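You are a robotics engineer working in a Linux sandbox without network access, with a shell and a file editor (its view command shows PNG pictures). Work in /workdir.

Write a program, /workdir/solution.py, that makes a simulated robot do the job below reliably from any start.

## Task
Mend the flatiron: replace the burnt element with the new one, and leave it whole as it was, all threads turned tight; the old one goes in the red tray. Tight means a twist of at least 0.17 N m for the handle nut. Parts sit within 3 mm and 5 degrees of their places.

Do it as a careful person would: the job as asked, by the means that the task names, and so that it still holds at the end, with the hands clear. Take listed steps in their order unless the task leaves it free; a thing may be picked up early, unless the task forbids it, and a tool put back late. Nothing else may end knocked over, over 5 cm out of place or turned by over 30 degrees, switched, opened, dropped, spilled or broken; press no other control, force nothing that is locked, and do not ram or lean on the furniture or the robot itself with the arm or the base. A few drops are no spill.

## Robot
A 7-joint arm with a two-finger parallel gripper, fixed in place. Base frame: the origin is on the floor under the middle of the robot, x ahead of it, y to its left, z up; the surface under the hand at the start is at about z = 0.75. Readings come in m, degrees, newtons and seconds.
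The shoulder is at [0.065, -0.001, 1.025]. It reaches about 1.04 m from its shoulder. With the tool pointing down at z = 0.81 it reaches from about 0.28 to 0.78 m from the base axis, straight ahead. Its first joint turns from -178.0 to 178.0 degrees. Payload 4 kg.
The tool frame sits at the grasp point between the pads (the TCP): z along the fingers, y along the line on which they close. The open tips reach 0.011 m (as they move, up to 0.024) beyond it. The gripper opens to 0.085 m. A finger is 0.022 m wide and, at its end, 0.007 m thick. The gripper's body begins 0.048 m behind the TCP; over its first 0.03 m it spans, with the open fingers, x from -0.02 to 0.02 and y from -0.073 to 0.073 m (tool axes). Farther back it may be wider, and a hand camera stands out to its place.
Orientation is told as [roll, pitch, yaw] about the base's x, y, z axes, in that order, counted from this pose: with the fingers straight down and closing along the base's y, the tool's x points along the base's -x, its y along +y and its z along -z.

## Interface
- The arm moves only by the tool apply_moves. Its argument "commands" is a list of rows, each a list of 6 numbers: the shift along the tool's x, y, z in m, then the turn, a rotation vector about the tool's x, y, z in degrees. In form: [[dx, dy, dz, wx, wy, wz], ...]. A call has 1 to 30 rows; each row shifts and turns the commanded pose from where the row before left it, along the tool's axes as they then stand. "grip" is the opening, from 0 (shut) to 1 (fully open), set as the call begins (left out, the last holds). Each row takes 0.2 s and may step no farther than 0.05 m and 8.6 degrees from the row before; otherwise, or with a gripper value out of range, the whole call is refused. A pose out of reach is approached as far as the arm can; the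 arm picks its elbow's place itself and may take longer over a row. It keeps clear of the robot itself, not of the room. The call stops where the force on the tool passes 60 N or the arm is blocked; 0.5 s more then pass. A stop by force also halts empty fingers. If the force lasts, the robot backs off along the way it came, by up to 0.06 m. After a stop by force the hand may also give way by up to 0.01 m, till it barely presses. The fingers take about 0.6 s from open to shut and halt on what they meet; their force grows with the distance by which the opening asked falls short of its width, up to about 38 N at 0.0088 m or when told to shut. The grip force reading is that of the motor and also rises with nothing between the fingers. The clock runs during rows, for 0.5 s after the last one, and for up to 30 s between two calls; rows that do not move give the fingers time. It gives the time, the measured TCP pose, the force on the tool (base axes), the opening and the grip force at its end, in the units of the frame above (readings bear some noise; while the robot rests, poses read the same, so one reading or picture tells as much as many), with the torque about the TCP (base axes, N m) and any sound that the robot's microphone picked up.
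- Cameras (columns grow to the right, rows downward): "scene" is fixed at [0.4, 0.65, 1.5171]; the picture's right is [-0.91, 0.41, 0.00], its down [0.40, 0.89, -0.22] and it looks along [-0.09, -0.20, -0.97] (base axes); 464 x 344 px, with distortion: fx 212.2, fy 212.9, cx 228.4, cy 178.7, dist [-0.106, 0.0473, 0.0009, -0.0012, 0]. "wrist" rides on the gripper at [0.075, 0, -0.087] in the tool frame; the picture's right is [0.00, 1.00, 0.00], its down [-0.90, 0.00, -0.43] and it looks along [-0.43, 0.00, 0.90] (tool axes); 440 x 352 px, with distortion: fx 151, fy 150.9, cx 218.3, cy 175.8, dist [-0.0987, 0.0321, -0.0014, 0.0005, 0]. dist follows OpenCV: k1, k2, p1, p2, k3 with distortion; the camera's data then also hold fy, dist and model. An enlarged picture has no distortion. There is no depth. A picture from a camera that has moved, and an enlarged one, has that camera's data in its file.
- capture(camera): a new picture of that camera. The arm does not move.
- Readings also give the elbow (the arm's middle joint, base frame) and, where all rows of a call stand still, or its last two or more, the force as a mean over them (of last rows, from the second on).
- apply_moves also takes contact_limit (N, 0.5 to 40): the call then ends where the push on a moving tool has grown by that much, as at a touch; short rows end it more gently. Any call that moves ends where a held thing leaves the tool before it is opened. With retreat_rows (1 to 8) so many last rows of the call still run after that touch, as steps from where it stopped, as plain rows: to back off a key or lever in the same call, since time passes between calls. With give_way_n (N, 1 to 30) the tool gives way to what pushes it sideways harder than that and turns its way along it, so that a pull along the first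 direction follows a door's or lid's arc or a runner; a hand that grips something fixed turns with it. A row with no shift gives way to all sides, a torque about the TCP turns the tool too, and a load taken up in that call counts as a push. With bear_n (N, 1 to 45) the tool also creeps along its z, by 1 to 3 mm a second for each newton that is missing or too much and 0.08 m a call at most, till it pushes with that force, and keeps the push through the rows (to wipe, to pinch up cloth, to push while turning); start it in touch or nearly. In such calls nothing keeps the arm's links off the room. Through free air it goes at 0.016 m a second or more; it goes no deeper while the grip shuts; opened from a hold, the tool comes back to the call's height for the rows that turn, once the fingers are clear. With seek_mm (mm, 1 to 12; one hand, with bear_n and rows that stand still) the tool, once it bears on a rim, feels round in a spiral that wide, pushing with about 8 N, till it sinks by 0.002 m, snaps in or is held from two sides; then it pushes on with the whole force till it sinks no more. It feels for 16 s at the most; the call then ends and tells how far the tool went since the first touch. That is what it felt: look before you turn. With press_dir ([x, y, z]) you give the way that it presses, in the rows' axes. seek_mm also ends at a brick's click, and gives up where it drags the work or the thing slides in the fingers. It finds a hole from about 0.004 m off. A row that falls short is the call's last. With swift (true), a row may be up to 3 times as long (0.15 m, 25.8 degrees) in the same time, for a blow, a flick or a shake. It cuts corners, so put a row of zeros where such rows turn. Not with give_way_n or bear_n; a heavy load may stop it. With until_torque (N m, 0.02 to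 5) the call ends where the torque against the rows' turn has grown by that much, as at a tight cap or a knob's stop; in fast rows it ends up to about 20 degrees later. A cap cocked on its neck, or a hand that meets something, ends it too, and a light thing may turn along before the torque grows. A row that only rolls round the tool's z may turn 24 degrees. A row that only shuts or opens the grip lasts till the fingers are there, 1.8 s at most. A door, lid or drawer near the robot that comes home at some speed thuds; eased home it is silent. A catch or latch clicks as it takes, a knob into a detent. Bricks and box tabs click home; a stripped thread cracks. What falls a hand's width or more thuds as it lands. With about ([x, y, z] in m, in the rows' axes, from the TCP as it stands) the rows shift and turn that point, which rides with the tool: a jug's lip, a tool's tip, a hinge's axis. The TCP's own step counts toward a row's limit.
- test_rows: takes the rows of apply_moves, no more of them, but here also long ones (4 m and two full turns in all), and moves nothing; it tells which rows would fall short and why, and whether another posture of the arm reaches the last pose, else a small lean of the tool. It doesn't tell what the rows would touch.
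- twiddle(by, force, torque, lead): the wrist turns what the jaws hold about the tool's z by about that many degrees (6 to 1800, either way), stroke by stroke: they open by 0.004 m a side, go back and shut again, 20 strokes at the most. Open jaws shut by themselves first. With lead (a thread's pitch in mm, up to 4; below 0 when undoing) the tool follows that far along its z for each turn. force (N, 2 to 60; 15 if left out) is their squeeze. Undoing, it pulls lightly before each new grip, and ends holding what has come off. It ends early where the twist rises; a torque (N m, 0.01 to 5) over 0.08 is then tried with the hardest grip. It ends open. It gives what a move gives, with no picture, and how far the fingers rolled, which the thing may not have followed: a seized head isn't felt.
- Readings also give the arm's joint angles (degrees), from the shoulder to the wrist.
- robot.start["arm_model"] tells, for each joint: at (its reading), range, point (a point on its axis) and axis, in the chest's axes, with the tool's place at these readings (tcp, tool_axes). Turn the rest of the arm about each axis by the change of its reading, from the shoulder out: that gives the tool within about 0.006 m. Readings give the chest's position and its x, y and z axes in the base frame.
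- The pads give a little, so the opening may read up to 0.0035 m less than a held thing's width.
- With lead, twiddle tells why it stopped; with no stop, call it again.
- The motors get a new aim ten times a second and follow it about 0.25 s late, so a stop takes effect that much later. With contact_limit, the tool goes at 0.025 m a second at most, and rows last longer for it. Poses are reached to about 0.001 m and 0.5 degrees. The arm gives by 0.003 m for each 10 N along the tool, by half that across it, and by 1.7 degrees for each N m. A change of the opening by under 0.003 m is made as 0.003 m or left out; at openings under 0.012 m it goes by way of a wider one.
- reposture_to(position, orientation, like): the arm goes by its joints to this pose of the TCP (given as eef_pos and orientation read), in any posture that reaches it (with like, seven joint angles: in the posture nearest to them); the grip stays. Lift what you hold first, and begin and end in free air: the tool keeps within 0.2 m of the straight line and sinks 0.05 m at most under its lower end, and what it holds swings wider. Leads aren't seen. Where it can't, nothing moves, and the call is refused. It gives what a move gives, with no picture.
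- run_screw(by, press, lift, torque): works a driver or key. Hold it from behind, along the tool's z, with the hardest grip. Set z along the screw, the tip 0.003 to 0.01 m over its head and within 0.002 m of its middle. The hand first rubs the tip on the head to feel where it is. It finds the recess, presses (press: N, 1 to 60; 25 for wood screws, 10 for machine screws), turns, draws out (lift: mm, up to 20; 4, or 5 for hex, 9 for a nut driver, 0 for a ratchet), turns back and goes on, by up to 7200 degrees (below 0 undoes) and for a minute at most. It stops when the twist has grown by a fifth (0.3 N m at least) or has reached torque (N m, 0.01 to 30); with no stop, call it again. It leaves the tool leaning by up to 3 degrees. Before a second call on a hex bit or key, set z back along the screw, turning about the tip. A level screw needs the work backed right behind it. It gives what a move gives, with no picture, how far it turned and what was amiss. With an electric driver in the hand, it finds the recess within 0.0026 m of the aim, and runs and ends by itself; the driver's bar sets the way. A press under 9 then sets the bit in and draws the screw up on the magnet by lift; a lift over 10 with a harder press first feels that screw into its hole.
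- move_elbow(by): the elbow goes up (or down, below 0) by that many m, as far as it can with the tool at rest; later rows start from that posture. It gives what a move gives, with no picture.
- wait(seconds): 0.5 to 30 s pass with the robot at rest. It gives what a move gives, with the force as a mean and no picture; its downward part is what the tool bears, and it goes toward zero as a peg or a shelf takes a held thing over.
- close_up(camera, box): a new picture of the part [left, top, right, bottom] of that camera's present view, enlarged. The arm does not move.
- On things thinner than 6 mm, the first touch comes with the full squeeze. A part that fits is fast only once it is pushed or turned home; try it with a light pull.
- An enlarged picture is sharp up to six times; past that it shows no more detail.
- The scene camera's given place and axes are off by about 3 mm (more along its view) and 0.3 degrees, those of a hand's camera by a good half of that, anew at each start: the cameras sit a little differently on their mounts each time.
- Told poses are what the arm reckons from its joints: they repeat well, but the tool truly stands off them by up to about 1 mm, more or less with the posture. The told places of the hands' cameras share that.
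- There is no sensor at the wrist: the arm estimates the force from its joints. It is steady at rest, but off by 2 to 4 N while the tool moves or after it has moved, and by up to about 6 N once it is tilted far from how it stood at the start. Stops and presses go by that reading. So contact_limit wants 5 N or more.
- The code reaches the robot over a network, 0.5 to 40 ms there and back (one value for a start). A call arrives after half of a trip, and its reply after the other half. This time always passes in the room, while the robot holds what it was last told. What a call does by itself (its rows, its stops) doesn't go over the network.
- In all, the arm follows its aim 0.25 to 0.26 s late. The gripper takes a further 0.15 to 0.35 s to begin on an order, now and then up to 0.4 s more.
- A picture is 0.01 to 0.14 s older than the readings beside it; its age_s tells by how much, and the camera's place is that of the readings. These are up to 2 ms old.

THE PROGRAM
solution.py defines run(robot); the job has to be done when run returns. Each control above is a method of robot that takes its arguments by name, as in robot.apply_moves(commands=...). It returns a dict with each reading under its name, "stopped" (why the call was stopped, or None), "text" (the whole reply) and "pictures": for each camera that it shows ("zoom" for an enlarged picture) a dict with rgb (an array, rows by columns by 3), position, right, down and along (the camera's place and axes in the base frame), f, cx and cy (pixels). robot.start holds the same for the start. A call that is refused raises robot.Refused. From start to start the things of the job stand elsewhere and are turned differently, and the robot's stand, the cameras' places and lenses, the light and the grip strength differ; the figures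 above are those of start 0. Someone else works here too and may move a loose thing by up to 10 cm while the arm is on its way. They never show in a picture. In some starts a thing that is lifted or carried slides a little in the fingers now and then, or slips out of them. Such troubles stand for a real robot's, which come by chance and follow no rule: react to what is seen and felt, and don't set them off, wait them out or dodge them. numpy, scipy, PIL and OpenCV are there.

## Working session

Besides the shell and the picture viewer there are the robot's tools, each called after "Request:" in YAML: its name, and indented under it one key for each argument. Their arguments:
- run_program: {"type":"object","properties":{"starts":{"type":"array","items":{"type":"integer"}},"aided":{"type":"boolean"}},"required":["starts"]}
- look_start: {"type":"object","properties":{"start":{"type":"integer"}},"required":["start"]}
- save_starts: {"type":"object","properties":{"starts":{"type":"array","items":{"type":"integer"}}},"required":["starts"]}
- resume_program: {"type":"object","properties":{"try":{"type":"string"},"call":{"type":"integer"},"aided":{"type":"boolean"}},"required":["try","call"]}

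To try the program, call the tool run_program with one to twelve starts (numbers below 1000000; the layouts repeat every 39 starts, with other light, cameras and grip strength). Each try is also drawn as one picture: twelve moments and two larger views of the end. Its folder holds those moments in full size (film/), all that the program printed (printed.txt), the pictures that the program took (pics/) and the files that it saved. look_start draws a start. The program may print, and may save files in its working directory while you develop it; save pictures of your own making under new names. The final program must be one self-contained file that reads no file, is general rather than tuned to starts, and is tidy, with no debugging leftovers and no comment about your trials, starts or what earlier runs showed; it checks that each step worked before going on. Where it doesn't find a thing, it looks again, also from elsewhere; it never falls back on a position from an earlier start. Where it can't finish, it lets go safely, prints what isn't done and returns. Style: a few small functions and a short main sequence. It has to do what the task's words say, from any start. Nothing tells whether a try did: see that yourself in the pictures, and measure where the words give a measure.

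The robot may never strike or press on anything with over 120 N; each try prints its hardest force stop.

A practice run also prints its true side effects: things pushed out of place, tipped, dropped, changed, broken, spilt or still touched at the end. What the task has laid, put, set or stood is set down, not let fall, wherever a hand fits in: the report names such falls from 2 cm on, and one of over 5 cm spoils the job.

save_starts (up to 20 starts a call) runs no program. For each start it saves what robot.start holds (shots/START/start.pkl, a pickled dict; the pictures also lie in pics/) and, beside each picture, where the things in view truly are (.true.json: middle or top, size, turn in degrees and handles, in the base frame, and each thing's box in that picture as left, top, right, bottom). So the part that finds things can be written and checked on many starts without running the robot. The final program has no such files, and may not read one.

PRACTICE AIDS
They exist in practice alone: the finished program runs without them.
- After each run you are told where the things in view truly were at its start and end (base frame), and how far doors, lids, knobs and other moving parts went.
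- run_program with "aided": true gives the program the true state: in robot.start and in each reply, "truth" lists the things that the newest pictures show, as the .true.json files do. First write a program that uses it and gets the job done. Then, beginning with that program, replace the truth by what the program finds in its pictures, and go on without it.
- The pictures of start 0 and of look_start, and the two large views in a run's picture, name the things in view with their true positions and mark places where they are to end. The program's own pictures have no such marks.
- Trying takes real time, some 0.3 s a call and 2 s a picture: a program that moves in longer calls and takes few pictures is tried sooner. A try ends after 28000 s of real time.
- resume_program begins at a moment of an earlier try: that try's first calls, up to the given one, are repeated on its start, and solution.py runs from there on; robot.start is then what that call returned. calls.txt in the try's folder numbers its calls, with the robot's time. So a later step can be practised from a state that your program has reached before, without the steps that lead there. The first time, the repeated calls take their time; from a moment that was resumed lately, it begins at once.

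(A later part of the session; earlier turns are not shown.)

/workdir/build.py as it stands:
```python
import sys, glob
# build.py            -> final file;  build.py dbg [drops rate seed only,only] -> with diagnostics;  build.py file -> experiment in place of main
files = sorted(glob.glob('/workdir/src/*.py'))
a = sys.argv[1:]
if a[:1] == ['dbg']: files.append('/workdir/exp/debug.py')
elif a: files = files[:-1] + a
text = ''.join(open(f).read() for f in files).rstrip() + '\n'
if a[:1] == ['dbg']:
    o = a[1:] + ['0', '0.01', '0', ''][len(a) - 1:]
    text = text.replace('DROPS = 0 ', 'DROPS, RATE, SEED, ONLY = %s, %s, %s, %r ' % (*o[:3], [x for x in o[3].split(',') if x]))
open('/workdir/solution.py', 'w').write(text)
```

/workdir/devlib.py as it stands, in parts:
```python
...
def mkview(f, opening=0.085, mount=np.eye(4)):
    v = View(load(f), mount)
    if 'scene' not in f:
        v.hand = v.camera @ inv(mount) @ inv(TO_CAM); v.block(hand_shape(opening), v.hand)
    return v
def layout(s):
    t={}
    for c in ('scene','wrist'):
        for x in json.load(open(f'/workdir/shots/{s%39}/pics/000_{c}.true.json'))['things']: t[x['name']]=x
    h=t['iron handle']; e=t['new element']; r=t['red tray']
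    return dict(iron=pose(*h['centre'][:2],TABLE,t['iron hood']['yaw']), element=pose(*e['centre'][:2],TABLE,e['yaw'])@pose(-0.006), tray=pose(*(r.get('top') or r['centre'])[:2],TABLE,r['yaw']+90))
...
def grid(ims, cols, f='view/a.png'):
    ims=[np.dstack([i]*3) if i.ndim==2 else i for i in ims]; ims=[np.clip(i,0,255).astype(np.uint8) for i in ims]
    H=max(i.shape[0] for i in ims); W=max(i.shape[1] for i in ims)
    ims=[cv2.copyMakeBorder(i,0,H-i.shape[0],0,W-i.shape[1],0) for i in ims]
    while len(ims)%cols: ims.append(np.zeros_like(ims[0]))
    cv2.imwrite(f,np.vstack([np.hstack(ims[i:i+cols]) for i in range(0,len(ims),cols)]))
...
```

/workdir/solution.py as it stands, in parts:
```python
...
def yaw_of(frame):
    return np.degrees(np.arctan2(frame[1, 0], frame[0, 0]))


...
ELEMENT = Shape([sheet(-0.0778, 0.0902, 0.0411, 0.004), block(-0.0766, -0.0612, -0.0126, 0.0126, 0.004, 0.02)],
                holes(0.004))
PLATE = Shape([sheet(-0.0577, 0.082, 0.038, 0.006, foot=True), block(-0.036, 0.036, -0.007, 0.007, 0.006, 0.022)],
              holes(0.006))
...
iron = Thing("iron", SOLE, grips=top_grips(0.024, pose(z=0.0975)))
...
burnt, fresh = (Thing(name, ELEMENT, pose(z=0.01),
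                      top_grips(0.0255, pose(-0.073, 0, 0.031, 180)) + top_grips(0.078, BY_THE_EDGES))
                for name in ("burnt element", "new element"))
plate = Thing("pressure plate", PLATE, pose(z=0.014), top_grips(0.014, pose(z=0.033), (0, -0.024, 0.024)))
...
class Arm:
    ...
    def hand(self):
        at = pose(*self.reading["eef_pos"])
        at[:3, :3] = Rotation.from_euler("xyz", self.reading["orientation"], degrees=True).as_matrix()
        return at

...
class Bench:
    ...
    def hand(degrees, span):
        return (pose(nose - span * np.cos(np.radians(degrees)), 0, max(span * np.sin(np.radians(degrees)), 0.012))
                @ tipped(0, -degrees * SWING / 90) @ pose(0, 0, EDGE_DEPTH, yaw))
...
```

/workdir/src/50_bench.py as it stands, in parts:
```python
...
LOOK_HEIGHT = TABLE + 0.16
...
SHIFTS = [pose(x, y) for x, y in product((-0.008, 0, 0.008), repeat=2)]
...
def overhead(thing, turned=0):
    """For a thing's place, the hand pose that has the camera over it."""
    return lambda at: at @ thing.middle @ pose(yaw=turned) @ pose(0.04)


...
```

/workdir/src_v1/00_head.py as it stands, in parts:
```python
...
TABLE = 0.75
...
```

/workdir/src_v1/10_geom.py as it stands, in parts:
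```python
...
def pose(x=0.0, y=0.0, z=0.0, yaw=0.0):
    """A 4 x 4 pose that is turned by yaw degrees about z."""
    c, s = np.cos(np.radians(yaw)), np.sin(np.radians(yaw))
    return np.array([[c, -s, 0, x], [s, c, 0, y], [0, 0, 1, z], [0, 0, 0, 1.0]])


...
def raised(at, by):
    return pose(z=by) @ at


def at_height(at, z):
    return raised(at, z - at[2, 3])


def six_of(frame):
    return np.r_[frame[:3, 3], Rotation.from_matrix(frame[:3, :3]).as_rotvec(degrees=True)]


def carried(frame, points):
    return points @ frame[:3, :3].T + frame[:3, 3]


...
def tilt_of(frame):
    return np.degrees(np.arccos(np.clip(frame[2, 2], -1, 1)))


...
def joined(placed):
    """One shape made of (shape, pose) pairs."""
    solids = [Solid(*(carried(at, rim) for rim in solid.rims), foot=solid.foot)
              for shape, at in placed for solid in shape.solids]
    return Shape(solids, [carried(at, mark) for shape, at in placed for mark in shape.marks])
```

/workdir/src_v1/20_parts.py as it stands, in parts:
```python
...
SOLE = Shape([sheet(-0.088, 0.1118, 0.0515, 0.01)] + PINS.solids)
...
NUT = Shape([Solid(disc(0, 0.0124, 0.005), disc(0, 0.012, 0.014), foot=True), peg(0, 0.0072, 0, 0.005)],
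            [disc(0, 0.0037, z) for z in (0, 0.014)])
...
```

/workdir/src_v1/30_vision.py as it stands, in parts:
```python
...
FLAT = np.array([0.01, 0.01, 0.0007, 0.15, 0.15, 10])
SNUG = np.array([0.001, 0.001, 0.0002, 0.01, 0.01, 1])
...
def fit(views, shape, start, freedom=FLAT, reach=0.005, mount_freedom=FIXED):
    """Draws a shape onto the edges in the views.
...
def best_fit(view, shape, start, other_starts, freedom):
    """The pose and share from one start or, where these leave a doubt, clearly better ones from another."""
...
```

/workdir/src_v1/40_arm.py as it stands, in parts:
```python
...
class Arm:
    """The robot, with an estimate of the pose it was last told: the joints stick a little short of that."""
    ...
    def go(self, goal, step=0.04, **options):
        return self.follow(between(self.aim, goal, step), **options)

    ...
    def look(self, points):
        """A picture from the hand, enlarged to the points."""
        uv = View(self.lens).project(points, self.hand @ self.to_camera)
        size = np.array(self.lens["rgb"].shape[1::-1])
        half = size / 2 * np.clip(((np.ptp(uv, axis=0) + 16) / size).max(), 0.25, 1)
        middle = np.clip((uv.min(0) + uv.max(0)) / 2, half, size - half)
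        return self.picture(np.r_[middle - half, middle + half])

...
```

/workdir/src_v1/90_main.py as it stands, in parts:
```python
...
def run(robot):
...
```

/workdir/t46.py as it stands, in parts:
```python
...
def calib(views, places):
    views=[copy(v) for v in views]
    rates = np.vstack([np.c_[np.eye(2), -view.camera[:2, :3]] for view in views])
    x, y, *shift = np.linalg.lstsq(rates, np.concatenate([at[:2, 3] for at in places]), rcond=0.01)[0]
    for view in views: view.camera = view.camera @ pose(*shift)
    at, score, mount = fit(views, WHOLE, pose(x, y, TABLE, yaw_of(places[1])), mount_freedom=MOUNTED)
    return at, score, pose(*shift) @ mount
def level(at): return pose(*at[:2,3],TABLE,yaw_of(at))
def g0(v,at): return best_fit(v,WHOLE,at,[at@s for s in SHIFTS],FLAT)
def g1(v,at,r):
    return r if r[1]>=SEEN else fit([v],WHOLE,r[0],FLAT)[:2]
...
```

View /workdir/view/a.png

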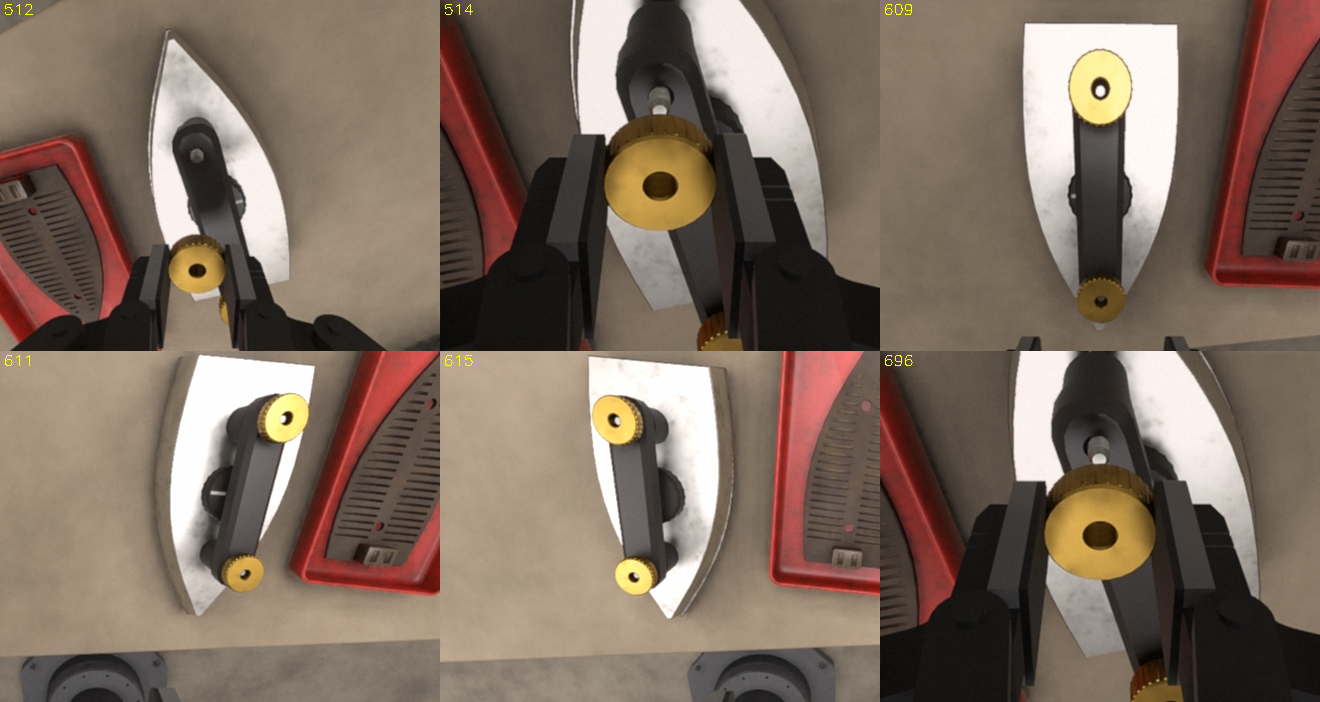

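```bash
cd /workdir; cat > t49.py <<'EOF'
from t46 import *
runs=sorted(os.path.basename(r) for p in ('044','045','052','053') for r in glob.glob(f'runs/{p}_start*'))
def one(run):
    L=layout(int(run.split('start')[1]))
    fs=sorted(glob.glob(f'runs/{run}/pics/*_zoom.png'), key=lambda f:int(os.path.basename(f).split('_')[0]))
    vs=[mkview(f) for f in fs[3:6]]
    if max(v.camera[2,3] for v in vs)>1.1: return run,None
    pl=[level(g1(v,L['iron'],g0(v,L['iron']))[0]) for v in vs]
    at,sc,M=calib(vs,pl); out=[]
    for f in ([fs[-1]]+([f for f in fs if '609_' in f] if run.endswith('390016') else [])):
        v=mkview(f,0.05,M); seen,s=g0(v,level(at))
        out.append((round(s,2),[round(fit([v],NUT,seen@n.seat,SNUG,reach=0.002)[1],2) for n in nuts],
                    [round(fit([v],NUT,seen@raised(n.seat,0.004),SNUG,reach=0.002)[1],2) for n in nuts]))
    return run,out
if __name__=='__main__':
    with Pool(2) as P:
        for r in P.imap(one,runs): print(*r)
EOF
export OMP_NUM_THREADS=1; python3 t49.py
```

```text
044_start50715 [(0.14, [0.0, 0.0], [0.0, 0.0])]
044_start50717 [(0.83, [0.83, 0.71], [0.86, 0.74])]
044_start50718 [(0.84, [0.88, 0.7], [0.85, 0.65])]
044_start50722 [(0.85, [0.86, 0.67], [0.85, 0.72])]
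044_start50723 [(0.92, [0.93, 0.78], [0.86, 0.82])]
044_start50725 [(0.79, [0.74, 0.6], [0.78, 0.6])]
044_start50726 [(0.84, [0.8, 0.67], [0.82, 0.61])]
044_start50727 [(0.8, [0.88, 0.81], [0.85, 0.83])]
045_start780029 [(0.87, [0.89, 0.88], [0.84, 0.88])]
045_start780030 None
045_start780031 [(0.89, [0.89, 0.7], [0.83, 0.73])]
045_start780033 [(0.84, [0.83, 0.7], [0.79, 0.59])]
045_start780034 [(0.82, [0.86, 0.63], [0.85, 0.59])]
045_start780035 [(0.81, [0.88, 0.57], [0.79, 0.61])]
045_start780037 [(0.82, [0.79, 0.57], [0.85, 0.61])]
045_start780038 [(0.89, [0.9, 0.82], [0.84, 0.8])]
052_start390000 [(0.84, [0.89, 0.64], [0.83, 0.67])]
052_start390001 [(0.83, [0.85, 0.71], [0.84, 0.68])]
052_start390002 [(0.82, [0.86, 0.74], [0.8, 0.71])]
052_start390003 [(0.84, [0.88, 0.74], [0.81, 0.67])]
052_start390004 [(0.78, [0.86, 0.74], [0.79, 0.63])]
052_start390005 [(0.83, [0.93, 0.73], [0.81, 0.71])]
052_start390006 [(0.86, [0.86, 0.75], [0.84, 0.77])]
052_start390007 [(0.85, [0.84, 0.83], [0.79, 0.78])]
052_start390008 [(0.86, [0.88, 0.61], [0.84, 0.59])]
052_start390009 [(0.85, [0.93, 0.76], [0.88, 0.75])]
052_start390010 [(0.82, [0.9, 0.7], [0.84, 0.68])]
052_start390011 [(0.85, [0.84, 0.66], [0.82, 0.68])]
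053_start390012 [(0.81, [0.79, 0.68], [0.81, 0.63])]
053_start390013 [(0.86, [0.89, 0.82], [0.88, 0.84])]
053_start390014 [(0.86, [0.84, 0.68], [0.8, 0.67])]
053_start390015 [(0.85, [0.85, 0.62], [0.78, 0.6])]
053_start390016 [(0.84, [0.84, 0.57], [0.79, 0.61]), (0.23, [0.05, 0.23], [0.02, 0.16])]
053_start390017 [(0.87, [0.89, 0.77], [0.82, 0.76])]
053_start390018 [(0.81, [0.79, 0.66], [0.84, 0.7])]
053_start390019 [(0.81, [0.83, 0.56], [0.81, 0.59])]
053_start390020 [(0.87, [0.91, 0.66], [0.88, 0.69])]
053_start390021 [(0.85, [0.88, 0.7], [0.83, 0.73])]
053_start390022 [(0.81, [0.81, 0.72], [0.78, 0.63])]
053_start390023 [(0.82, [0.89, 0.79], [0.8, 0.77])]
```

```bash
cd /workdir; for r in 053_start390019 052_start390008 053_start390016; do echo $r; grep -n close_up runs/$r/calls.txt | tail -9 | cut -d: -f2 | tr '\n' ';'; echo; done
cat > exp/e21.py <<'EOF'

def run(robot):
    truth = {}
    reply = robot.capture(camera='wrist')
    robot.start = dict(robot.apply_moves(commands=[[0] * 6]), pictures=reply['pictures'])
    arm = Arm(robot)
    t = {x['name']: x for x in reply['truth']}
    at = pose(*t['iron handle']['centre'][:2], TABLE, t['iron hood']['yaw'])
    print(six_of(at).round(4).tolist())
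    whole = joined([(SOLE, pose())] + [(p.shape, p.seat) for p in (hood, handle, *nuts)])
    for goal in [overhead(iron)(at)] + [overhead(n)(at @ n.seat) for n in nuts]:
        arm.go(at_height(goal, LOOK_HEIGHT))
        view = arm.look(carried(at, whole.corners))
        seen = fit([view], whole, best_fit(view, whole, at, [at @ s for s in SHIFTS], FLAT)[0])[0]
        print([round(fit([view], NUT, seen @ n.seat, SNUG, reach=0.002)[1], 2) for n in nuts], round(tilt_of(arm.hand), 1))
EOF
python3 build.py exp/e21.py
```

```text
053_start390019
349 658.0 s close_up;456 812.1 s close_up;458 819.0 s close_up;464 829.6 s close_up;466 833.7 s close_up;468 834.9 s close_up;575 986.7 s close_up;577 988.0 s close_up;587 1004.7 s close_up;
052_start390008
401 799.6 s close_up;507 963.0 s close_up;510 971.2 s close_up;516 982.0 s close_up;518 986.6 s close_up;520 987.9 s close_up;627 1139.6 s close_up;629 1140.9 s close_up;639 1156.8 s close_up;
053_start390016
558 950.7 s close_up;560 952.4 s close_up;562 954.2 s close_up;636 1094.6 s close_up;638 1097.2 s close_up;640 1099.2 s close_up;733 1245.5 s close_up;735 1246.8 s close_up;745 1261.9 s close_up;
```

Request:
resume_program:
  try: "053_start390016"
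  call: 556
  aided: true

```text
start 390016: the program ran to its end; ended at 954 s after 8 calls; force stops 0; side effects: none; picture: runs/054_start390016/film.png
truly, at the start (base frame, m): iron soleplate middle [0.51, 0.432, 0.799], turned -141.0 degrees; iron hood middle [0.51, 0.432, 0.782], turned -141.0 degrees; iron handle middle [0.518, 0.438, 0.814], turned -141.0 degrees; new element middle [0.282, 0.572, 0.76], turned -43.0 degrees; handle nut middle [0.554, 0.467, 0.846], turned -141.0 degrees; handle nut middle [0.483, 0.41, 0.846], turned -141.0 degrees; red tray top [0.636, 0.321, 0.754], turned 126.0 degrees; leaflet middle [0.276, 0.797, 0.874], turned -45.0 degrees
truly, at the end (base frame, m): iron soleplate middle [0.502, 0.409, 0.799], turned -142.0 degrees; iron hood middle [0.502, 0.41, 0.781], turned -142.0 degrees; iron handle middle [0.51, 0.416, 0.814], turned -141.0 degrees; handle nut middle [0.546, 0.444, 0.846], turned -159.0 degrees; handle nut middle [0.474, 0.387, 0.846], turned -150.0 degrees; burnt element middle [0.63, 0.317, 0.764], turned 36.0 degrees; red tray top [0.636, 0.321, 0.754], turned 126.0 degrees; red tray middle [0.636, 0.321, 0.764], turned -54.0 degrees
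[0.51, 0.416, 0.75, -0.0, -0.0, -142.0]
[0.84, 0.51] 0.1
[0.62, 0.57] 0.2
[0.81, 0.6] 0.1
```

Request:
resume_program:
  try: "053_start390019"
  call: 456
  aided: true

```text
start 390019: the program ran to its end; ended at 819 s after 8 calls; force stops 0; side effects: none; picture: runs/055_start390019/film.png
truly, at the start (base frame, m): iron soleplate middle [0.574, 0.419, 0.799], turned -128.0 degrees; iron hood middle [0.574, 0.419, 0.782], turned -128.0 degrees; iron handle middle [0.581, 0.427, 0.814], turned -128.0 degrees; new element middle [0.46, 0.533, 0.76], turned 15.0 degrees; handle nut middle [0.609, 0.464, 0.846], turned -128.0 degrees; handle nut middle [0.553, 0.391, 0.846], turned -128.0 degrees; red tray top [0.743, 0.321, 0.754], turned 114.0 degrees; leaflet middle [0.288, 0.724, 0.874], turned -54.0 degrees
truly, at the end (base frame, m): iron soleplate middle [0.531, 0.371, 0.799], turned -128.0 degrees; iron hood middle [0.531, 0.372, 0.782], turned -128.0 degrees; iron handle middle [0.537, 0.38, 0.814], turned -128.0 degrees; handle nut middle [0.567, 0.416, 0.846], turned -148.0 degrees; handle nut middle [0.171, 0.589, 0.757], turned -5.0 degrees; burnt element middle [0.74, 0.319, 0.764], turned 24.0 degrees; red tray top [0.743, 0.321, 0.754], turned 114.0 degrees; red tray middle [0.743, 0.321, 0.764], turned -66.0 degrees
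[0.537, 0.38, 0.75, -0.0, -0.0, -128.0]
[0.86, 0.25] 0.1
[0.63, 0.05] 0.1
[0.83, 0.21] 0.0
```

Request:
resume_program:
  try: "053_start390019"
  call: 575
  aided: true

```text
start 390019: the program ran to its end; ended at 993 s after 8 calls; force stops 0; side effects: none; picture: runs/056_start390019/film.png
truly, at the start (base frame, m): iron soleplate middle [0.574, 0.419, 0.799], turned -128.0 degrees; iron hood middle [0.574, 0.419, 0.782], turned -128.0 degrees; iron handle middle [0.581, 0.427, 0.814], turned -128.0 degrees; new element middle [0.46, 0.533, 0.76], turned 15.0 degrees; handle nut middle [0.609, 0.464, 0.846], turned -128.0 degrees; handle nut middle [0.553, 0.391, 0.846], turned -128.0 degrees; red tray top [0.743, 0.321, 0.754], turned 114.0 degrees; leaflet middle [0.288, 0.724, 0.874], turned -54.0 degrees
truly, at the end (base frame, m): iron soleplate middle [0.532, 0.371, 0.799], turned -128.0 degrees; iron hood middle [0.532, 0.371, 0.781], turned -128.0 degrees; iron handle middle [0.538, 0.38, 0.814], turned -128.0 degrees; handle nut middle [0.567, 0.415, 0.846], turned -148.0 degrees; handle nut middle [0.51, 0.343, 0.846], turned -149.0 degrees; burnt element middle [0.74, 0.319, 0.764], turned 24.0 degrees; red tray top [0.743, 0.321, 0.754], turned 114.0 degrees; red tray middle [0.743, 0.321, 0.764], turned -66.0 degrees
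[0.538, 0.38, 0.75, -0.0, -0.0, -128.0]
[0.84, 0.59] 0.1
[0.64, 0.59] 0.2
[0.85, 0.58] 0.7
```

Request:
resume_program:
  try: "052_start390008"
  call: 627
  aided: true

```text
start 390008: the program ran to its end; ended at 1144 s after 8 calls; force stops 0; side effects: none; picture: runs/057_start390008/film.png
truly, at the start (base frame, m): iron soleplate middle [0.521, 0.454, 0.799], turned -133.0 degrees; iron hood middle [0.522, 0.454, 0.782], turned -133.0 degrees; iron handle middle [0.529, 0.462, 0.814], turned -133.0 degrees; new element middle [0.288, 0.431, 0.76], turned 148.0 degrees; handle nut middle [0.56, 0.496, 0.846], turned -133.0 degrees; handle nut middle [0.498, 0.428, 0.846], turned -133.0 degrees; red tray top [0.673, 0.26, 0.754], turned 151.0 degrees
truly, at the end (base frame, m): iron soleplate middle [0.492, 0.418, 0.799], turned -134.0 degrees; iron hood middle [0.491, 0.419, 0.781], turned -134.0 degrees; iron handle middle [0.499, 0.426, 0.814], turned -134.0 degrees; handle nut middle [0.531, 0.459, 0.846], turned -131.0 degrees; handle nut middle [0.467, 0.393, 0.846], turned -144.0 degrees; burnt element middle [0.671, 0.258, 0.764], turned 61.0 degrees; red tray top [0.673, 0.26, 0.754], turned 151.0 degrees; red tray middle [0.673, 0.26, 0.764], turned -29.0 degrees; leaflet middle [0.301, 0.669, 0.874], turned -41.0 degrees; upturned basket middle [0.582, 0.716, 0.786], turned 150.0 degrees
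[0.499, 0.426, 0.75, -0.0, -0.0, -134.0]
[0.85, 0.71] 0.0
[0.79, 0.66] 0.1
[0.86, 0.57] 0.1
```

```bash
cd /workdir; python3 build.py; md5sum solution.py final_v2.py
```

```text
69d638b8ce67b06f95da7d095adea0ef  solution.py
69d638b8ce67b06f95da7d095adea0ef  final_v2.py
```

Request:
run_program:
  starts: [390024,390025,390026,390027,390028,390029,390030,390031]

```text
start 390024: the program ran to its end; ended at 984 s after 564 calls; force stops 0; side effects: none; picture: runs/058_start390024/film.png
truly, at the start (base frame, m): iron soleplate middle [0.53, 0.304, 0.799], turned -133.0 degrees; iron hood middle [0.53, 0.304, 0.782], turned -133.0 degrees; iron handle middle [0.537, 0.312, 0.814], turned -133.0 degrees; new element middle [0.394, 0.395, 0.76], turned 8.0 degrees; handle nut middle [0.569, 0.345, 0.846], turned -133.0 degrees; handle nut middle [0.506, 0.278, 0.846], turned -133.0 degrees; red tray top [0.662, 0.155, 0.754], turned 129.0 degrees; leaflet middle [0.219, 0.61, 0.874], turned -37.0 degrees
truly, at the end (base frame, m): iron soleplate middle [0.53, 0.303, 0.799], turned -134.0 degrees; iron hood middle [0.531, 0.304, 0.781], turned -135.0 degrees; iron handle middle [0.537, 0.311, 0.814], turned -134.0 degrees; handle nut middle [0.57, 0.344, 0.846], turned -155.0 degrees; handle nut middle [0.506, 0.278, 0.846], turned -149.0 degrees; burnt element middle [0.657, 0.152, 0.764], turned 39.0 degrees; red tray top [0.662, 0.155, 0.754], turned 129.0 degrees; red tray middle [0.662, 0.155, 0.764], turned -51.0 degrees
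the rear nut is tight at about 0.42 N m
the front nut is tight at about 0.51 N m
The iron is mended.

start 390025: the program ran to its end; ended at 1024 s after 559 calls; force stops 0; side effects: none; picture: runs/058_start390025/film.png
truly, at the start (base frame, m): iron soleplate middle [0.408, 0.514, 0.799], turned -88.0 degrees; iron hood middle [0.408, 0.515, 0.782], turned -88.0 degrees; iron handle middle [0.408, 0.525, 0.814], turned -88.0 degrees; new element middle [0.183, 0.605, 0.76], turned -46.0 degrees; handle nut middle [0.406, 0.571, 0.846], turned -88.0 degrees; handle nut middle [0.409, 0.479, 0.846], turned -88.0 degrees; red tray top [0.582, 0.371, 0.754], turned 150.0 degrees; leaflet middle [0.17, 0.832, 0.874], turned -45.0 degrees
truly, at the end (base frame, m): iron soleplate middle [0.407, 0.513, 0.799], turned -89.0 degrees; iron hood middle [0.406, 0.513, 0.781], turned -89.0 degrees; iron handle middle [0.407, 0.523, 0.814], turned -89.0 degrees; handle nut middle [0.406, 0.57, 0.846], turned -103.0 degrees; handle nut middle [0.408, 0.478, 0.846], turned -109.0 degrees; burnt element middle [0.579, 0.365, 0.764], turned 60.0 degrees; red tray top [0.582, 0.371, 0.754], turned 150.0 degrees; red tray middle [0.582, 0.371, 0.764], turned -30.0 degrees; upturned basket middle [0.476, 0.823, 0.786], turned 150.0 degrees
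the rear nut is tight at about 0.47 N m
the front nut is tight at about 0.36 N m
The iron is mended.

start 390026: the program ran to its end; ended at 989 s after 533 calls; force stops 0; side effects: none; picture: runs/058_start390026/film.png
truly, at the start (base frame, m): iron soleplate middle [0.444, 0.485, 0.799], turned -102.0 degrees; iron hood middle [0.444, 0.485, 0.782], turned -102.0 degrees; iron handle middle [0.446, 0.496, 0.814], turned -102.0 degrees; new element middle [0.146, 0.596, 0.76], turned -74.0 degrees; handle nut middle [0.455, 0.541, 0.846], turned -102.0 degrees; handle nut middle [0.437, 0.451, 0.846], turned -102.0 degrees; red tray top [0.595, 0.297, 0.754], turned 132.0 degrees; leaflet middle [0.206, 0.797, 0.874], turned -45.0 degrees
truly, at the end (base frame, m): iron soleplate middle [0.443, 0.484, 0.799], turned -103.0 degrees; iron hood middle [0.442, 0.484, 0.781], turned -103.0 degrees; iron handle middle [0.445, 0.494, 0.814], turned -103.0 degrees; handle nut middle [0.456, 0.539, 0.846], turned -113.0 degrees; handle nut middle [0.435, 0.45, 0.846], turned -118.0 degrees; burnt element middle [0.59, 0.296, 0.764], turned 42.0 degrees; red tray top [0.595, 0.297, 0.754], turned 132.0 degrees; red tray middle [0.595, 0.297, 0.764], turned -48.0 degrees; upturned basket middle [0.512, 0.787, 0.786], turned 150.0 degrees
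the rear nut is tight at about 0.41 N m
the front nut is tight at about 0.37 N m
The iron is mended.

start 390027: the program ran to its end; ended at 1182 s after 607 calls; force stops 0; side effects: none; picture: runs/058_start390027/film.png
truly, at the start (base frame, m): iron soleplate middle [0.519, 0.416, 0.799], turned -123.0 degrees; iron hood middle [0.519, 0.417, 0.782], turned -123.0 degrees; iron handle middle [0.525, 0.425, 0.814], turned -123.0 degrees; new element middle [0.364, 0.516, 0.76], turned -48.0 degrees; handle nut middle [0.55, 0.464, 0.846], turned -123.0 degrees; handle nut middle [0.5, 0.387, 0.846], turned -123.0 degrees; red tray top [0.612, 0.263, 0.754], turned 136.0 degrees
truly, at the end (base frame, m): iron soleplate middle [0.515, 0.415, 0.799], turned -123.0 degrees; iron hood middle [0.515, 0.416, 0.781], turned -124.0 degrees; iron handle middle [0.521, 0.424, 0.814], turned -122.0 degrees; handle nut middle [0.546, 0.463, 0.846], turned -129.0 degrees; handle nut middle [0.496, 0.386, 0.846], turned -127.0 degrees; burnt element middle [0.607, 0.261, 0.764], turned 46.0 degrees; red tray top [0.612, 0.263, 0.754], turned 136.0 degrees; red tray middle [0.612, 0.263, 0.764], turned -44.0 degrees
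the arm stopped in row 10: the held thing left the tool
the rear nut is tight at about 0.40 N m
the arm stopped in row 10: the held thing left the tool
the front nut is tight at about 0.38 N m
The iron is mended.

start 390028: the program ran to its end; ended at 1030 s after 573 calls; force stops 0; side effects: none; picture: runs/058_start390028/film.png
truly, at the start (base frame, m): iron soleplate middle [0.563, 0.433, 0.799], turned -138.0 degrees; iron hood middle [0.564, 0.434, 0.782], turned -138.0 degrees; iron handle middle [0.571, 0.441, 0.814], turned -138.0 degrees; new element middle [0.216, 0.597, 0.76], turned 123.0 degrees; handle nut middle [0.605, 0.472, 0.846], turned -138.0 degrees; handle nut middle [0.537, 0.41, 0.846], turned -138.0 degrees; red tray top [0.729, 0.336, 0.754], turned 134.0 degrees
truly, at the end (base frame, m): iron soleplate middle [0.562, 0.432, 0.799], turned -138.0 degrees; iron hood middle [0.562, 0.433, 0.781], turned -138.0 degrees; iron handle middle [0.569, 0.439, 0.814], turned -138.0 degrees; handle nut middle [0.604, 0.47, 0.846], turned -144.0 degrees; handle nut middle [0.536, 0.408, 0.846], turned -145.0 degrees; burnt element middle [0.726, 0.333, 0.764], turned 44.0 degrees; red tray top [0.729, 0.336, 0.754], turned 134.0 degrees; red tray middle [0.729, 0.336, 0.764], turned -46.0 degrees
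the rear nut is tight at about 0.31 N m
the front nut is tight at about 0.32 N m
The iron is mended.

start 390029: the program ran to its end; ended at 1087 s after 589 calls; force stops 0; side effects: none; picture: runs/058_start390029/film.png
truly, at the start (base frame, m): iron soleplate middle [0.59, 0.384, 0.799], turned 165.0 degrees; iron hood middle [0.59, 0.384, 0.782], turned 165.0 degrees; iron handle middle [0.601, 0.381, 0.814], turned 165.0 degrees; new element middle [0.322, 0.506, 0.76], turned -28.0 degrees; handle nut middle [0.645, 0.369, 0.846], turned 165.0 degrees; handle nut middle [0.556, 0.393, 0.846], turned 165.0 degrees; red tray top [0.73, 0.184, 0.754], turned 146.0 degrees
truly, at the end (base frame, m): iron soleplate middle [0.59, 0.38, 0.799], turned 164.0 degrees; iron hood middle [0.59, 0.38, 0.781], turned 164.0 degrees; iron handle middle [0.6, 0.378, 0.814], turned 164.0 degrees; handle nut middle [0.644, 0.364, 0.846], turned 146.0 degrees; handle nut middle [0.556, 0.389, 0.846], turned 151.0 degrees; burnt element middle [0.726, 0.178, 0.764], turned 56.0 degrees; red tray top [0.73, 0.184, 0.754], turned 146.0 degrees; red tray middle [0.73, 0.184, 0.764], turned -34.0 degrees; upturned basket middle [0.653, 0.716, 0.786], turned 150.0 degrees; leaflet middle [0.347, 0.726, 0.874], turned -45.0 degrees
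the rear nut is tight at about 0.32 N m
the front nut is tight at about 0.48 N m
The iron is mended.

start 390030: the program ran to its end; ended at 1011 s after 558 calls; force stops 0; side effects: none; picture: runs/058_start390030/film.png
truly, at the start (base frame, m): iron soleplate middle [0.532, 0.332, 0.799], turned -172.0 degrees; iron hood middle [0.533, 0.332, 0.782], turned -172.0 degrees; iron handle middle [0.543, 0.334, 0.814], turned -172.0 degrees; new element middle [0.385, 0.422, 0.76], turned -140.0 degrees; handle nut middle [0.589, 0.34, 0.846], turned -172.0 degrees; handle nut middle [0.497, 0.327, 0.846], turned -172.0 degrees; red tray top [0.695, 0.186, 0.754], turned 139.0 degrees
truly, at the end (base frame, m): iron soleplate middle [0.53, 0.332, 0.799], turned -172.0 degrees; iron hood middle [0.53, 0.333, 0.781], turned -172.0 degrees; iron handle middle [0.541, 0.333, 0.814], turned -172.0 degrees; handle nut middle [0.587, 0.34, 0.846], turned 179.0 degrees; handle nut middle [0.496, 0.327, 0.846], turned 180.0 degrees; burnt element middle [0.69, 0.183, 0.764], turned 49.0 degrees; red tray top [0.695, 0.186, 0.754], turned 139.0 degrees; red tray middle [0.695, 0.186, 0.764], turned -41.0 degrees; upturned basket middle [0.547, 0.681, 0.786], turned 150.0 degrees
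the rear nut is tight at about 0.46 N m
the front nut is tight at about 0.38 N m
The iron is mended.

start 390031: the program ran to its end; ended at 1112 s after 594 calls; force stops 0; side effects: none; picture: runs/058_start390031/film.png
truly, at the start (base frame, m): iron soleplate middle [0.465, 0.473, 0.799], turned -132.0 degrees; iron hood middle [0.465, 0.474, 0.782], turned -132.0 degrees; iron handle middle [0.472, 0.482, 0.814], turned -132.0 degrees; new element middle [0.255, 0.541, 0.76], turned 169.0 degrees; handle nut middle [0.503, 0.516, 0.846], turned -132.0 degrees; handle nut middle [0.441, 0.448, 0.846], turned -132.0 degrees; red tray top [0.598, 0.346, 0.754], turned 132.0 degrees
truly, at the end (base frame, m): iron soleplate middle [0.466, 0.473, 0.799], turned -133.0 degrees; iron hood middle [0.466, 0.474, 0.781], turned -133.0 degrees; iron handle middle [0.473, 0.481, 0.814], turned -132.0 degrees; handle nut middle [0.505, 0.515, 0.846], turned -174.0 degrees; handle nut middle [0.442, 0.447, 0.846], turned -127.0 degrees; burnt element middle [0.594, 0.344, 0.764], turned 41.0 degrees; red tray top [0.598, 0.346, 0.754], turned 132.0 degrees; red tray middle [0.598, 0.346, 0.764], turned -48.0 degrees; upturned basket middle [0.476, 0.823, 0.786], turned 150.0 degrees
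the fingers missed the rear nut
the rear nut is tight at about 0.34 N m
the front nut is tight at about 0.48 N m
The iron is mended.
```

Request:
run_program:
  starts: [390032,390033,390034,390035,390036,390037,390038]

```text
start 390032: the program ran to its end; ended at 1001 s after 582 calls; force stops 0; side effects: none; picture: runs/059_start390032/film.png
truly, at the start (base frame, m): iron soleplate middle [0.332, 0.306, 0.799], turned -80.0 degrees; iron hood middle [0.331, 0.306, 0.782], turned -80.0 degrees; iron handle middle [0.33, 0.317, 0.814], turned -80.0 degrees; new element middle [0.127, 0.5, 0.76], turned -46.0 degrees; handle nut middle [0.322, 0.362, 0.846], turned -80.0 degrees; handle nut middle [0.337, 0.271, 0.846], turned -80.0 degrees; red tray top [0.544, 0.194, 0.754], turned 142.0 degrees; red tray middle [0.544, 0.194, 0.764], turned -38.0 degrees
truly, at the end (base frame, m): iron soleplate middle [0.331, 0.304, 0.799], turned -80.0 degrees; iron hood middle [0.33, 0.304, 0.781], turned -80.0 degrees; iron handle middle [0.329, 0.314, 0.814], turned -80.0 degrees; handle nut middle [0.321, 0.36, 0.846], turned -107.0 degrees; handle nut middle [0.337, 0.27, 0.846], turned 80.0 degrees; burnt element middle [0.542, 0.19, 0.764], turned 52.0 degrees; red tray top [0.544, 0.194, 0.754], turned 142.0 degrees; red tray middle [0.544, 0.194, 0.764], turned -38.0 degrees
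the rear nut is tight at about 0.42 N m
the front nut is tight at about 0.51 N m
The iron is mended.

start 390033: the program ran to its end; ended at 1044 s after 561 calls; force stops 0; side effects: none; picture: runs/059_start390033/film.png
truly, at the start (base frame, m): iron soleplate middle [0.432, 0.441, 0.799], turned -171.0 degrees; iron hood middle [0.433, 0.441, 0.782], turned -171.0 degrees; iron handle middle [0.443, 0.443, 0.814], turned -171.0 degrees; new element middle [0.161, 0.522, 0.76], turned -54.0 degrees; handle nut middle [0.488, 0.45, 0.846], turned -171.0 degrees; handle nut middle [0.398, 0.436, 0.846], turned -171.0 degrees; red tray top [0.589, 0.316, 0.754], turned 144.0 degrees; red tray middle [0.589, 0.316, 0.764], turned -36.0 degrees
truly, at the end (base frame, m): iron soleplate middle [0.43, 0.442, 0.799], turned -171.0 degrees; iron hood middle [0.431, 0.443, 0.781], turned -171.0 degrees; iron handle middle [0.441, 0.444, 0.814], turned -171.0 degrees; handle nut middle [0.487, 0.45, 0.846], turned 175.0 degrees; handle nut middle [0.396, 0.437, 0.846], turned -164.0 degrees; burnt element middle [0.585, 0.313, 0.764], turned 54.0 degrees; red tray top [0.589, 0.316, 0.754], turned 144.0 degrees; red tray middle [0.589, 0.316, 0.764], turned -36.0 degrees; upturned basket middle [0.476, 0.752, 0.786], turned 150.0 degrees; leaflet middle [0.17, 0.761, 0.874], turned -45.0 degrees
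the rear nut is tight at about 0.38 N m
the arm stopped in row 6: the held thing left the tool
the front nut is tight at about 0.49 N m
The iron is mended.

start 390034: the program ran to its end; ended at 1013 s after 563 calls; force stops 0; side effects: none; picture: runs/059_start390034/film.png
truly, at the start (base frame, m): iron soleplate middle [0.427, 0.454, 0.799], turned -107.0 degrees; iron hood middle [0.427, 0.455, 0.782], turned -107.0 degrees; iron handle middle [0.43, 0.465, 0.814], turned -107.0 degrees; new element middle [0.108, 0.541, 0.76], turned 170.0 degrees; handle nut middle [0.444, 0.509, 0.846], turned -107.0 degrees; handle nut middle [0.417, 0.421, 0.846], turned -107.0 degrees; red tray top [0.538, 0.243, 0.754], turned 100.0 degrees; red tray middle [0.538, 0.243, 0.764], turned -80.0 degrees
truly, at the end (base frame, m): iron soleplate middle [0.427, 0.455, 0.799], turned -108.0 degrees; iron hood middle [0.428, 0.457, 0.781], turned -109.0 degrees; iron handle middle [0.43, 0.466, 0.814], turned -108.0 degrees; handle nut middle [0.445, 0.51, 0.846], turned -123.0 degrees; handle nut middle [0.417, 0.422, 0.846], turned -129.0 degrees; burnt element middle [0.531, 0.241, 0.764], turned 9.0 degrees; red tray top [0.538, 0.243, 0.754], turned 100.0 degrees; red tray middle [0.538, 0.243, 0.764], turned -80.0 degrees; upturned basket middle [0.476, 0.752, 0.786], turned 150.0 degrees
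the rear nut is tight at about 0.46 N m
the front nut is tight at about 0.42 N m
The iron is mended.

start 390035: the program ran to its end; ended at 1071 s after 573 calls; force stops 0; side effects: none; picture: runs/059_start390035/film.png
truly, at the start (base frame, m): iron soleplate middle [0.451, 0.391, 0.799], turned -117.0 degrees; iron hood middle [0.451, 0.392, 0.782], turned -117.0 degrees; iron handle middle [0.456, 0.401, 0.814], turned -117.0 degrees; new element middle [0.227, 0.525, 0.76], turned -58.0 degrees; handle nut middle [0.477, 0.442, 0.846], turned -117.0 degrees; handle nut middle [0.435, 0.36, 0.846], turned -117.0 degrees; red tray top [0.736, 0.234, 0.754], turned 125.0 degrees
truly, at the end (base frame, m): iron soleplate middle [0.449, 0.39, 0.799], turned -118.0 degrees; iron hood middle [0.449, 0.391, 0.781], turned -118.0 degrees; iron handle middle [0.454, 0.4, 0.814], turned -118.0 degrees; handle nut middle [0.476, 0.441, 0.846], turned -135.0 degrees; handle nut middle [0.433, 0.359, 0.846], turned -94.0 degrees; burnt element middle [0.73, 0.23, 0.764], turned 35.0 degrees; red tray top [0.736, 0.234, 0.754], turned 125.0 degrees; red tray middle [0.736, 0.234, 0.764], turned -55.0 degrees
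the rear nut is tight at about 0.49 N m
the fingers missed the front nut
the front nut is tight at about 0.48 N m
The iron is mended.

start 390036: the program ran to its end; ended at 1033 s after 550 calls; force stops 0; side effects: none; picture: runs/059_start390036/film.png
truly, at the start (base frame, m): iron soleplate middle [0.595, 0.304, 0.799], turned -126.0 degrees; iron hood middle [0.596, 0.304, 0.782], turned -126.0 degrees; iron handle middle [0.602, 0.312, 0.814], turned -126.0 degrees; new element middle [0.449, 0.409, 0.76], turned 179.0 degrees; handle nut middle [0.629, 0.35, 0.846], turned -126.0 degrees; handle nut middle [0.575, 0.275, 0.846], turned -126.0 degrees; red tray top [0.823, 0.246, 0.754], turned 130.0 degrees
truly, at the end (base frame, m): iron soleplate middle [0.595, 0.303, 0.799], turned -126.0 degrees; iron hood middle [0.595, 0.304, 0.781], turned -126.0 degrees; iron handle middle [0.601, 0.312, 0.814], turned -126.0 degrees; handle nut middle [0.629, 0.349, 0.846], turned -140.0 degrees; handle nut middle [0.575, 0.275, 0.846], turned -133.0 degrees; burnt element middle [0.819, 0.243, 0.764], turned 40.0 degrees; red tray top [0.823, 0.246, 0.754], turned 130.0 degrees; red tray middle [0.823, 0.246, 0.764], turned -50.0 degrees
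the rear nut is tight at about 0.32 N m
the front nut is tight at about 0.54 N m
The iron is mended.

start 390037: the program ran to its end; ended at 1087 s after 574 calls; force stops 0; side effects: none; picture: runs/059_start390037/film.png
truly, at the start (base frame, m): iron soleplate middle [0.532, 0.409, 0.799], turned -87.0 degrees; iron hood middle [0.532, 0.41, 0.782], turned -87.0 degrees; iron handle middle [0.531, 0.42, 0.814], turned -87.0 degrees; new element middle [0.313, 0.492, 0.76], turned -49.0 degrees; handle nut middle [0.529, 0.466, 0.846], turned -87.0 degrees; handle nut middle [0.533, 0.374, 0.846], turned -87.0 degrees; red tray top [0.753, 0.285, 0.754], turned 136.0 degrees
truly, at the end (base frame, m): iron soleplate middle [0.531, 0.408, 0.799], turned -88.0 degrees; iron hood middle [0.531, 0.409, 0.781], turned -89.0 degrees; iron handle middle [0.53, 0.419, 0.814], turned -88.0 degrees; handle nut middle [0.529, 0.465, 0.846], turned -108.0 degrees; handle nut middle [0.533, 0.373, 0.846], turned -97.0 degrees; burnt element middle [0.746, 0.28, 0.764], turned 46.0 degrees; red tray top [0.753, 0.285, 0.754], turned 136.0 degrees; red tray middle [0.753, 0.285, 0.764], turned -44.0 degrees
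the arm stopped in row 4: the held thing left the tool
the rear nut is tight at about 0.23 N m
the front nut is tight at about 0.37 N m
The iron is mended.

start 390038: the program ran to its end; ended at 981 s after 564 calls; force stops 0; side effects: none; picture: runs/059_start390038/film.png
truly, at the start (base frame, m): iron soleplate middle [0.385, 0.416, 0.799], turned -177.0 degrees; iron hood middle [0.385, 0.416, 0.782], turned -177.0 degrees; iron handle middle [0.396, 0.416, 0.814], turned -177.0 degrees; new element middle [0.218, 0.523, 0.76], turned 22.0 degrees; handle nut middle [0.442, 0.419, 0.846], turned -177.0 degrees; handle nut middle [0.35, 0.414, 0.846], turned -177.0 degrees; red tray top [0.537, 0.217, 0.754], turned 137.0 degrees; red tray middle [0.537, 0.217, 0.764], turned -43.0 degrees
truly, at the end (base frame, m): iron soleplate middle [0.386, 0.417, 0.799], turned -179.0 degrees; iron hood middle [0.386, 0.418, 0.781], turned -179.0 degrees; iron handle middle [0.396, 0.418, 0.814], turned -179.0 degrees; handle nut middle [0.443, 0.418, 0.846], turned 154.0 degrees; handle nut middle [0.351, 0.416, 0.846], turned 155.0 degrees; burnt element middle [0.533, 0.211, 0.764], turned 48.0 degrees; red tray top [0.537, 0.217, 0.754], turned 137.0 degrees; red tray middle [0.537, 0.217, 0.764], turned -43.0 degrees; upturned basket middle [0.406, 0.752, 0.786], turned 150.0 degrees
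the rear nut is tight at about 0.36 N m
the front nut is tight at about 0.45 N m
The iron is mended.
```

```bash
cd /workdir; R=$(ls -d runs/05[2389]_start3900*); echo $R | wc -w
for k in "left the tool" "fingers missed" "isn't on its seat" "come to rest" "can't find" "Stopped" "mended"; do echo "$k: events $(cat $(for r in $R; do echo $r/printed.txt; done) | grep -c "$k") tries $(grep -l "$k" $(for r in $R; do echo $r/printed.txt; done) | wc -l)"; done
grep -h "is tight" $(for r in $R; do echo $r/printed.txt; done) | awk '{print $(NF-2)}' | sort -n | sed -n '1,5p;$p' | tr '\n' ' '; echo
for r in $R; do cmp -s $r/solution.py final_v2.py || echo differs $r; done
cat > t50.py <<'EOF'
from devlib import *
STACK=joined([(SOLE,pose()),(ELEMENT,fresh.seat),(PLATE,plate.seat)])
ims=[]
for run in sorted(glob.glob('runs/05[2389]_start3900*'))[-10:]:
    fs=sorted(glob.glob(f'{run}/pics/*_zoom.png'), key=lambda f:int(os.path.basename(f).split('_')[0]))
    for f in fs[::-1]:
        v=mkview(f,0.03); at=v.hand@inv(iron.middle@pose(0.04)); at=pose(*at[:2,3],TABLE,yaw_of(at))
        s=fit([v],STACK,fit([v],STACK,at)[0])[1]
        if s>0.66: break
    im=cv2.resize(cv2.imread(f),(264,211)); cv2.putText(im,run[14:]+' %.2f'%s,(3,14),0,.5,(0,255,255))
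    ims.append((im,cv2.resize(cv2.imread(fs[-1]),(264,211))))
grid([a for a,_ in ims[:5]]+[b for _,b in ims[:5]]+[a for a,_ in ims[5:]]+[b for _,b in ims[5:]],5)
EOF
python3 t50.py; cat exp/e7.py; for r in 052_start390003 053_start390015 059_start390037; do tail -1 runs/$r/calls.txt; done
```

```text
39
left the tool: events 9 tries 7
fingers missed: events 8 tries 8
isn't on its seat: events 1 tries 1
come to rest: events 0 tries 0
can't find: events 0 tries 0
Stopped: events 0 tries 0
mended: events 39 tries 39
0.23 0.23 0.23 0.24 0.25 0.60 
def run(robot):
    pics = robot.capture(camera='wrist')['pictures']
    robot.start = dict(robot.apply_moves(commands=[[0]*6]), pictures=pics)
    arm = Arm(robot)
    def things(name): return [t for t in arm.reading['truth'] if t['name'] == name]
    for c in [t['centre'] for t in things('handle nut')]:
        goal = facing(pose(c[0], c[1], TABLE + 0.089 + 0.03), -60)
        def yaw(): return min(things('handle nut'), key=lambda t: norm(np.subtract(t['centre'][:2], c[:2])))['yaw']
        arm.go(at_height(goal, 0.95), grip=0.47); arm.go(raised(goal, 0.025)); arm.feel(goal, 8, 0.005)
        robot.capture(camera='wrist'); y0 = yaw(); arm.fingers(0); arm.roll(210); data = []
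        for k in range(56):
            arm.roll(-4); data.append(((yaw() - y0 + 100) % 360 - 100, arm.torque))
        a, m = np.array(data).T
        free, ramp = a > 135, (a < 95) & (a > a.min() + 2)
        line = np.polyfit(a[ramp], m[ramp], 1)
        print('nut', c, 'free-running %.2f' % m[free].mean(), 'slope %.4f' % line[0], 'at the end angle %.2f' % (line[1] - m[free].mean()), 'stalls at', a.min())
        arm.fingers(0.04); arm.go(at_height(arm.aim, 0.95))
561 957.2 s apply_moves
605 1040.8 s apply_moves
574 1087.2 s apply_moves
```

View /workdir/view/a.png

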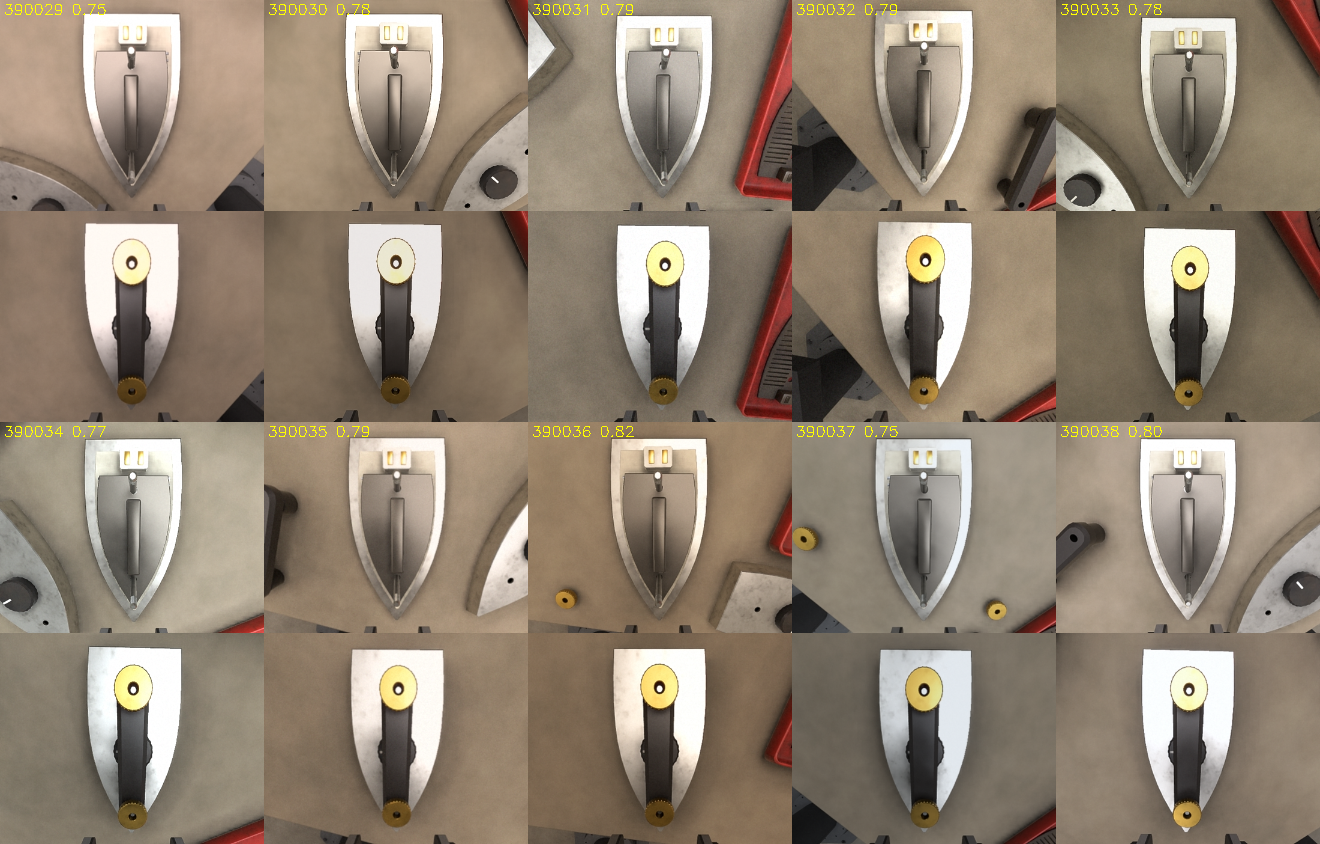

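```bash
cd /workdir; python3 build.py exp/e7.py
```

```text
(no output)
```

Request:
resume_program:
  try: "052_start390003"
  call: 561
  aided: true

```text
start 390003: the program ran to its end; ended at 1065 s after 130 calls; force stops 0; side effects: none; picture: runs/060_start390003/film.png
truly, at the start (base frame, m): iron soleplate middle [0.477, 0.404, 0.799], turned -117.0 degrees; iron hood middle [0.477, 0.404, 0.782], turned -117.0 degrees; iron handle middle [0.482, 0.414, 0.814], turned -117.0 degrees; new element middle [0.294, 0.504, 0.76], turned 106.0 degrees; handle nut middle [0.503, 0.455, 0.846], turned -117.0 degrees; handle nut middle [0.461, 0.373, 0.846], turned -117.0 degrees; red tray top [0.669, 0.323, 0.754], turned 133.0 degrees; leaflet middle [0.17, 0.761, 0.874], turned -45.0 degrees
truly, at the end (base frame, m): iron soleplate middle [0.477, 0.404, 0.799], turned -119.0 degrees; iron hood middle [0.477, 0.405, 0.781], turned -119.0 degrees; iron handle middle [0.482, 0.414, 0.814], turned -119.0 degrees; handle nut middle [0.504, 0.454, 0.846], turned -139.0 degrees; handle nut middle [0.46, 0.374, 0.846], turned -138.0 degrees; burnt element middle [0.665, 0.318, 0.764], turned 43.0 degrees; red tray top [0.669, 0.323, 0.754], turned 133.0 degrees; red tray middle [0.669, 0.323, 0.764], turned -47.0 degrees; upturned basket middle [0.476, 0.752, 0.786], turned 150.0 degrees; air filter middle [0.68, 0.72, 0.817], turned -117.0 degrees
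nut [0.504, 0.454, 0.846] free-running 0.15 slope -0.0034 at the end angle 0.38 stalls at 3.0
nut [0.46, 0.373, 0.846] free-running 0.13 slope -0.0041 at the end angle 0.39 stalls at 5.0
```

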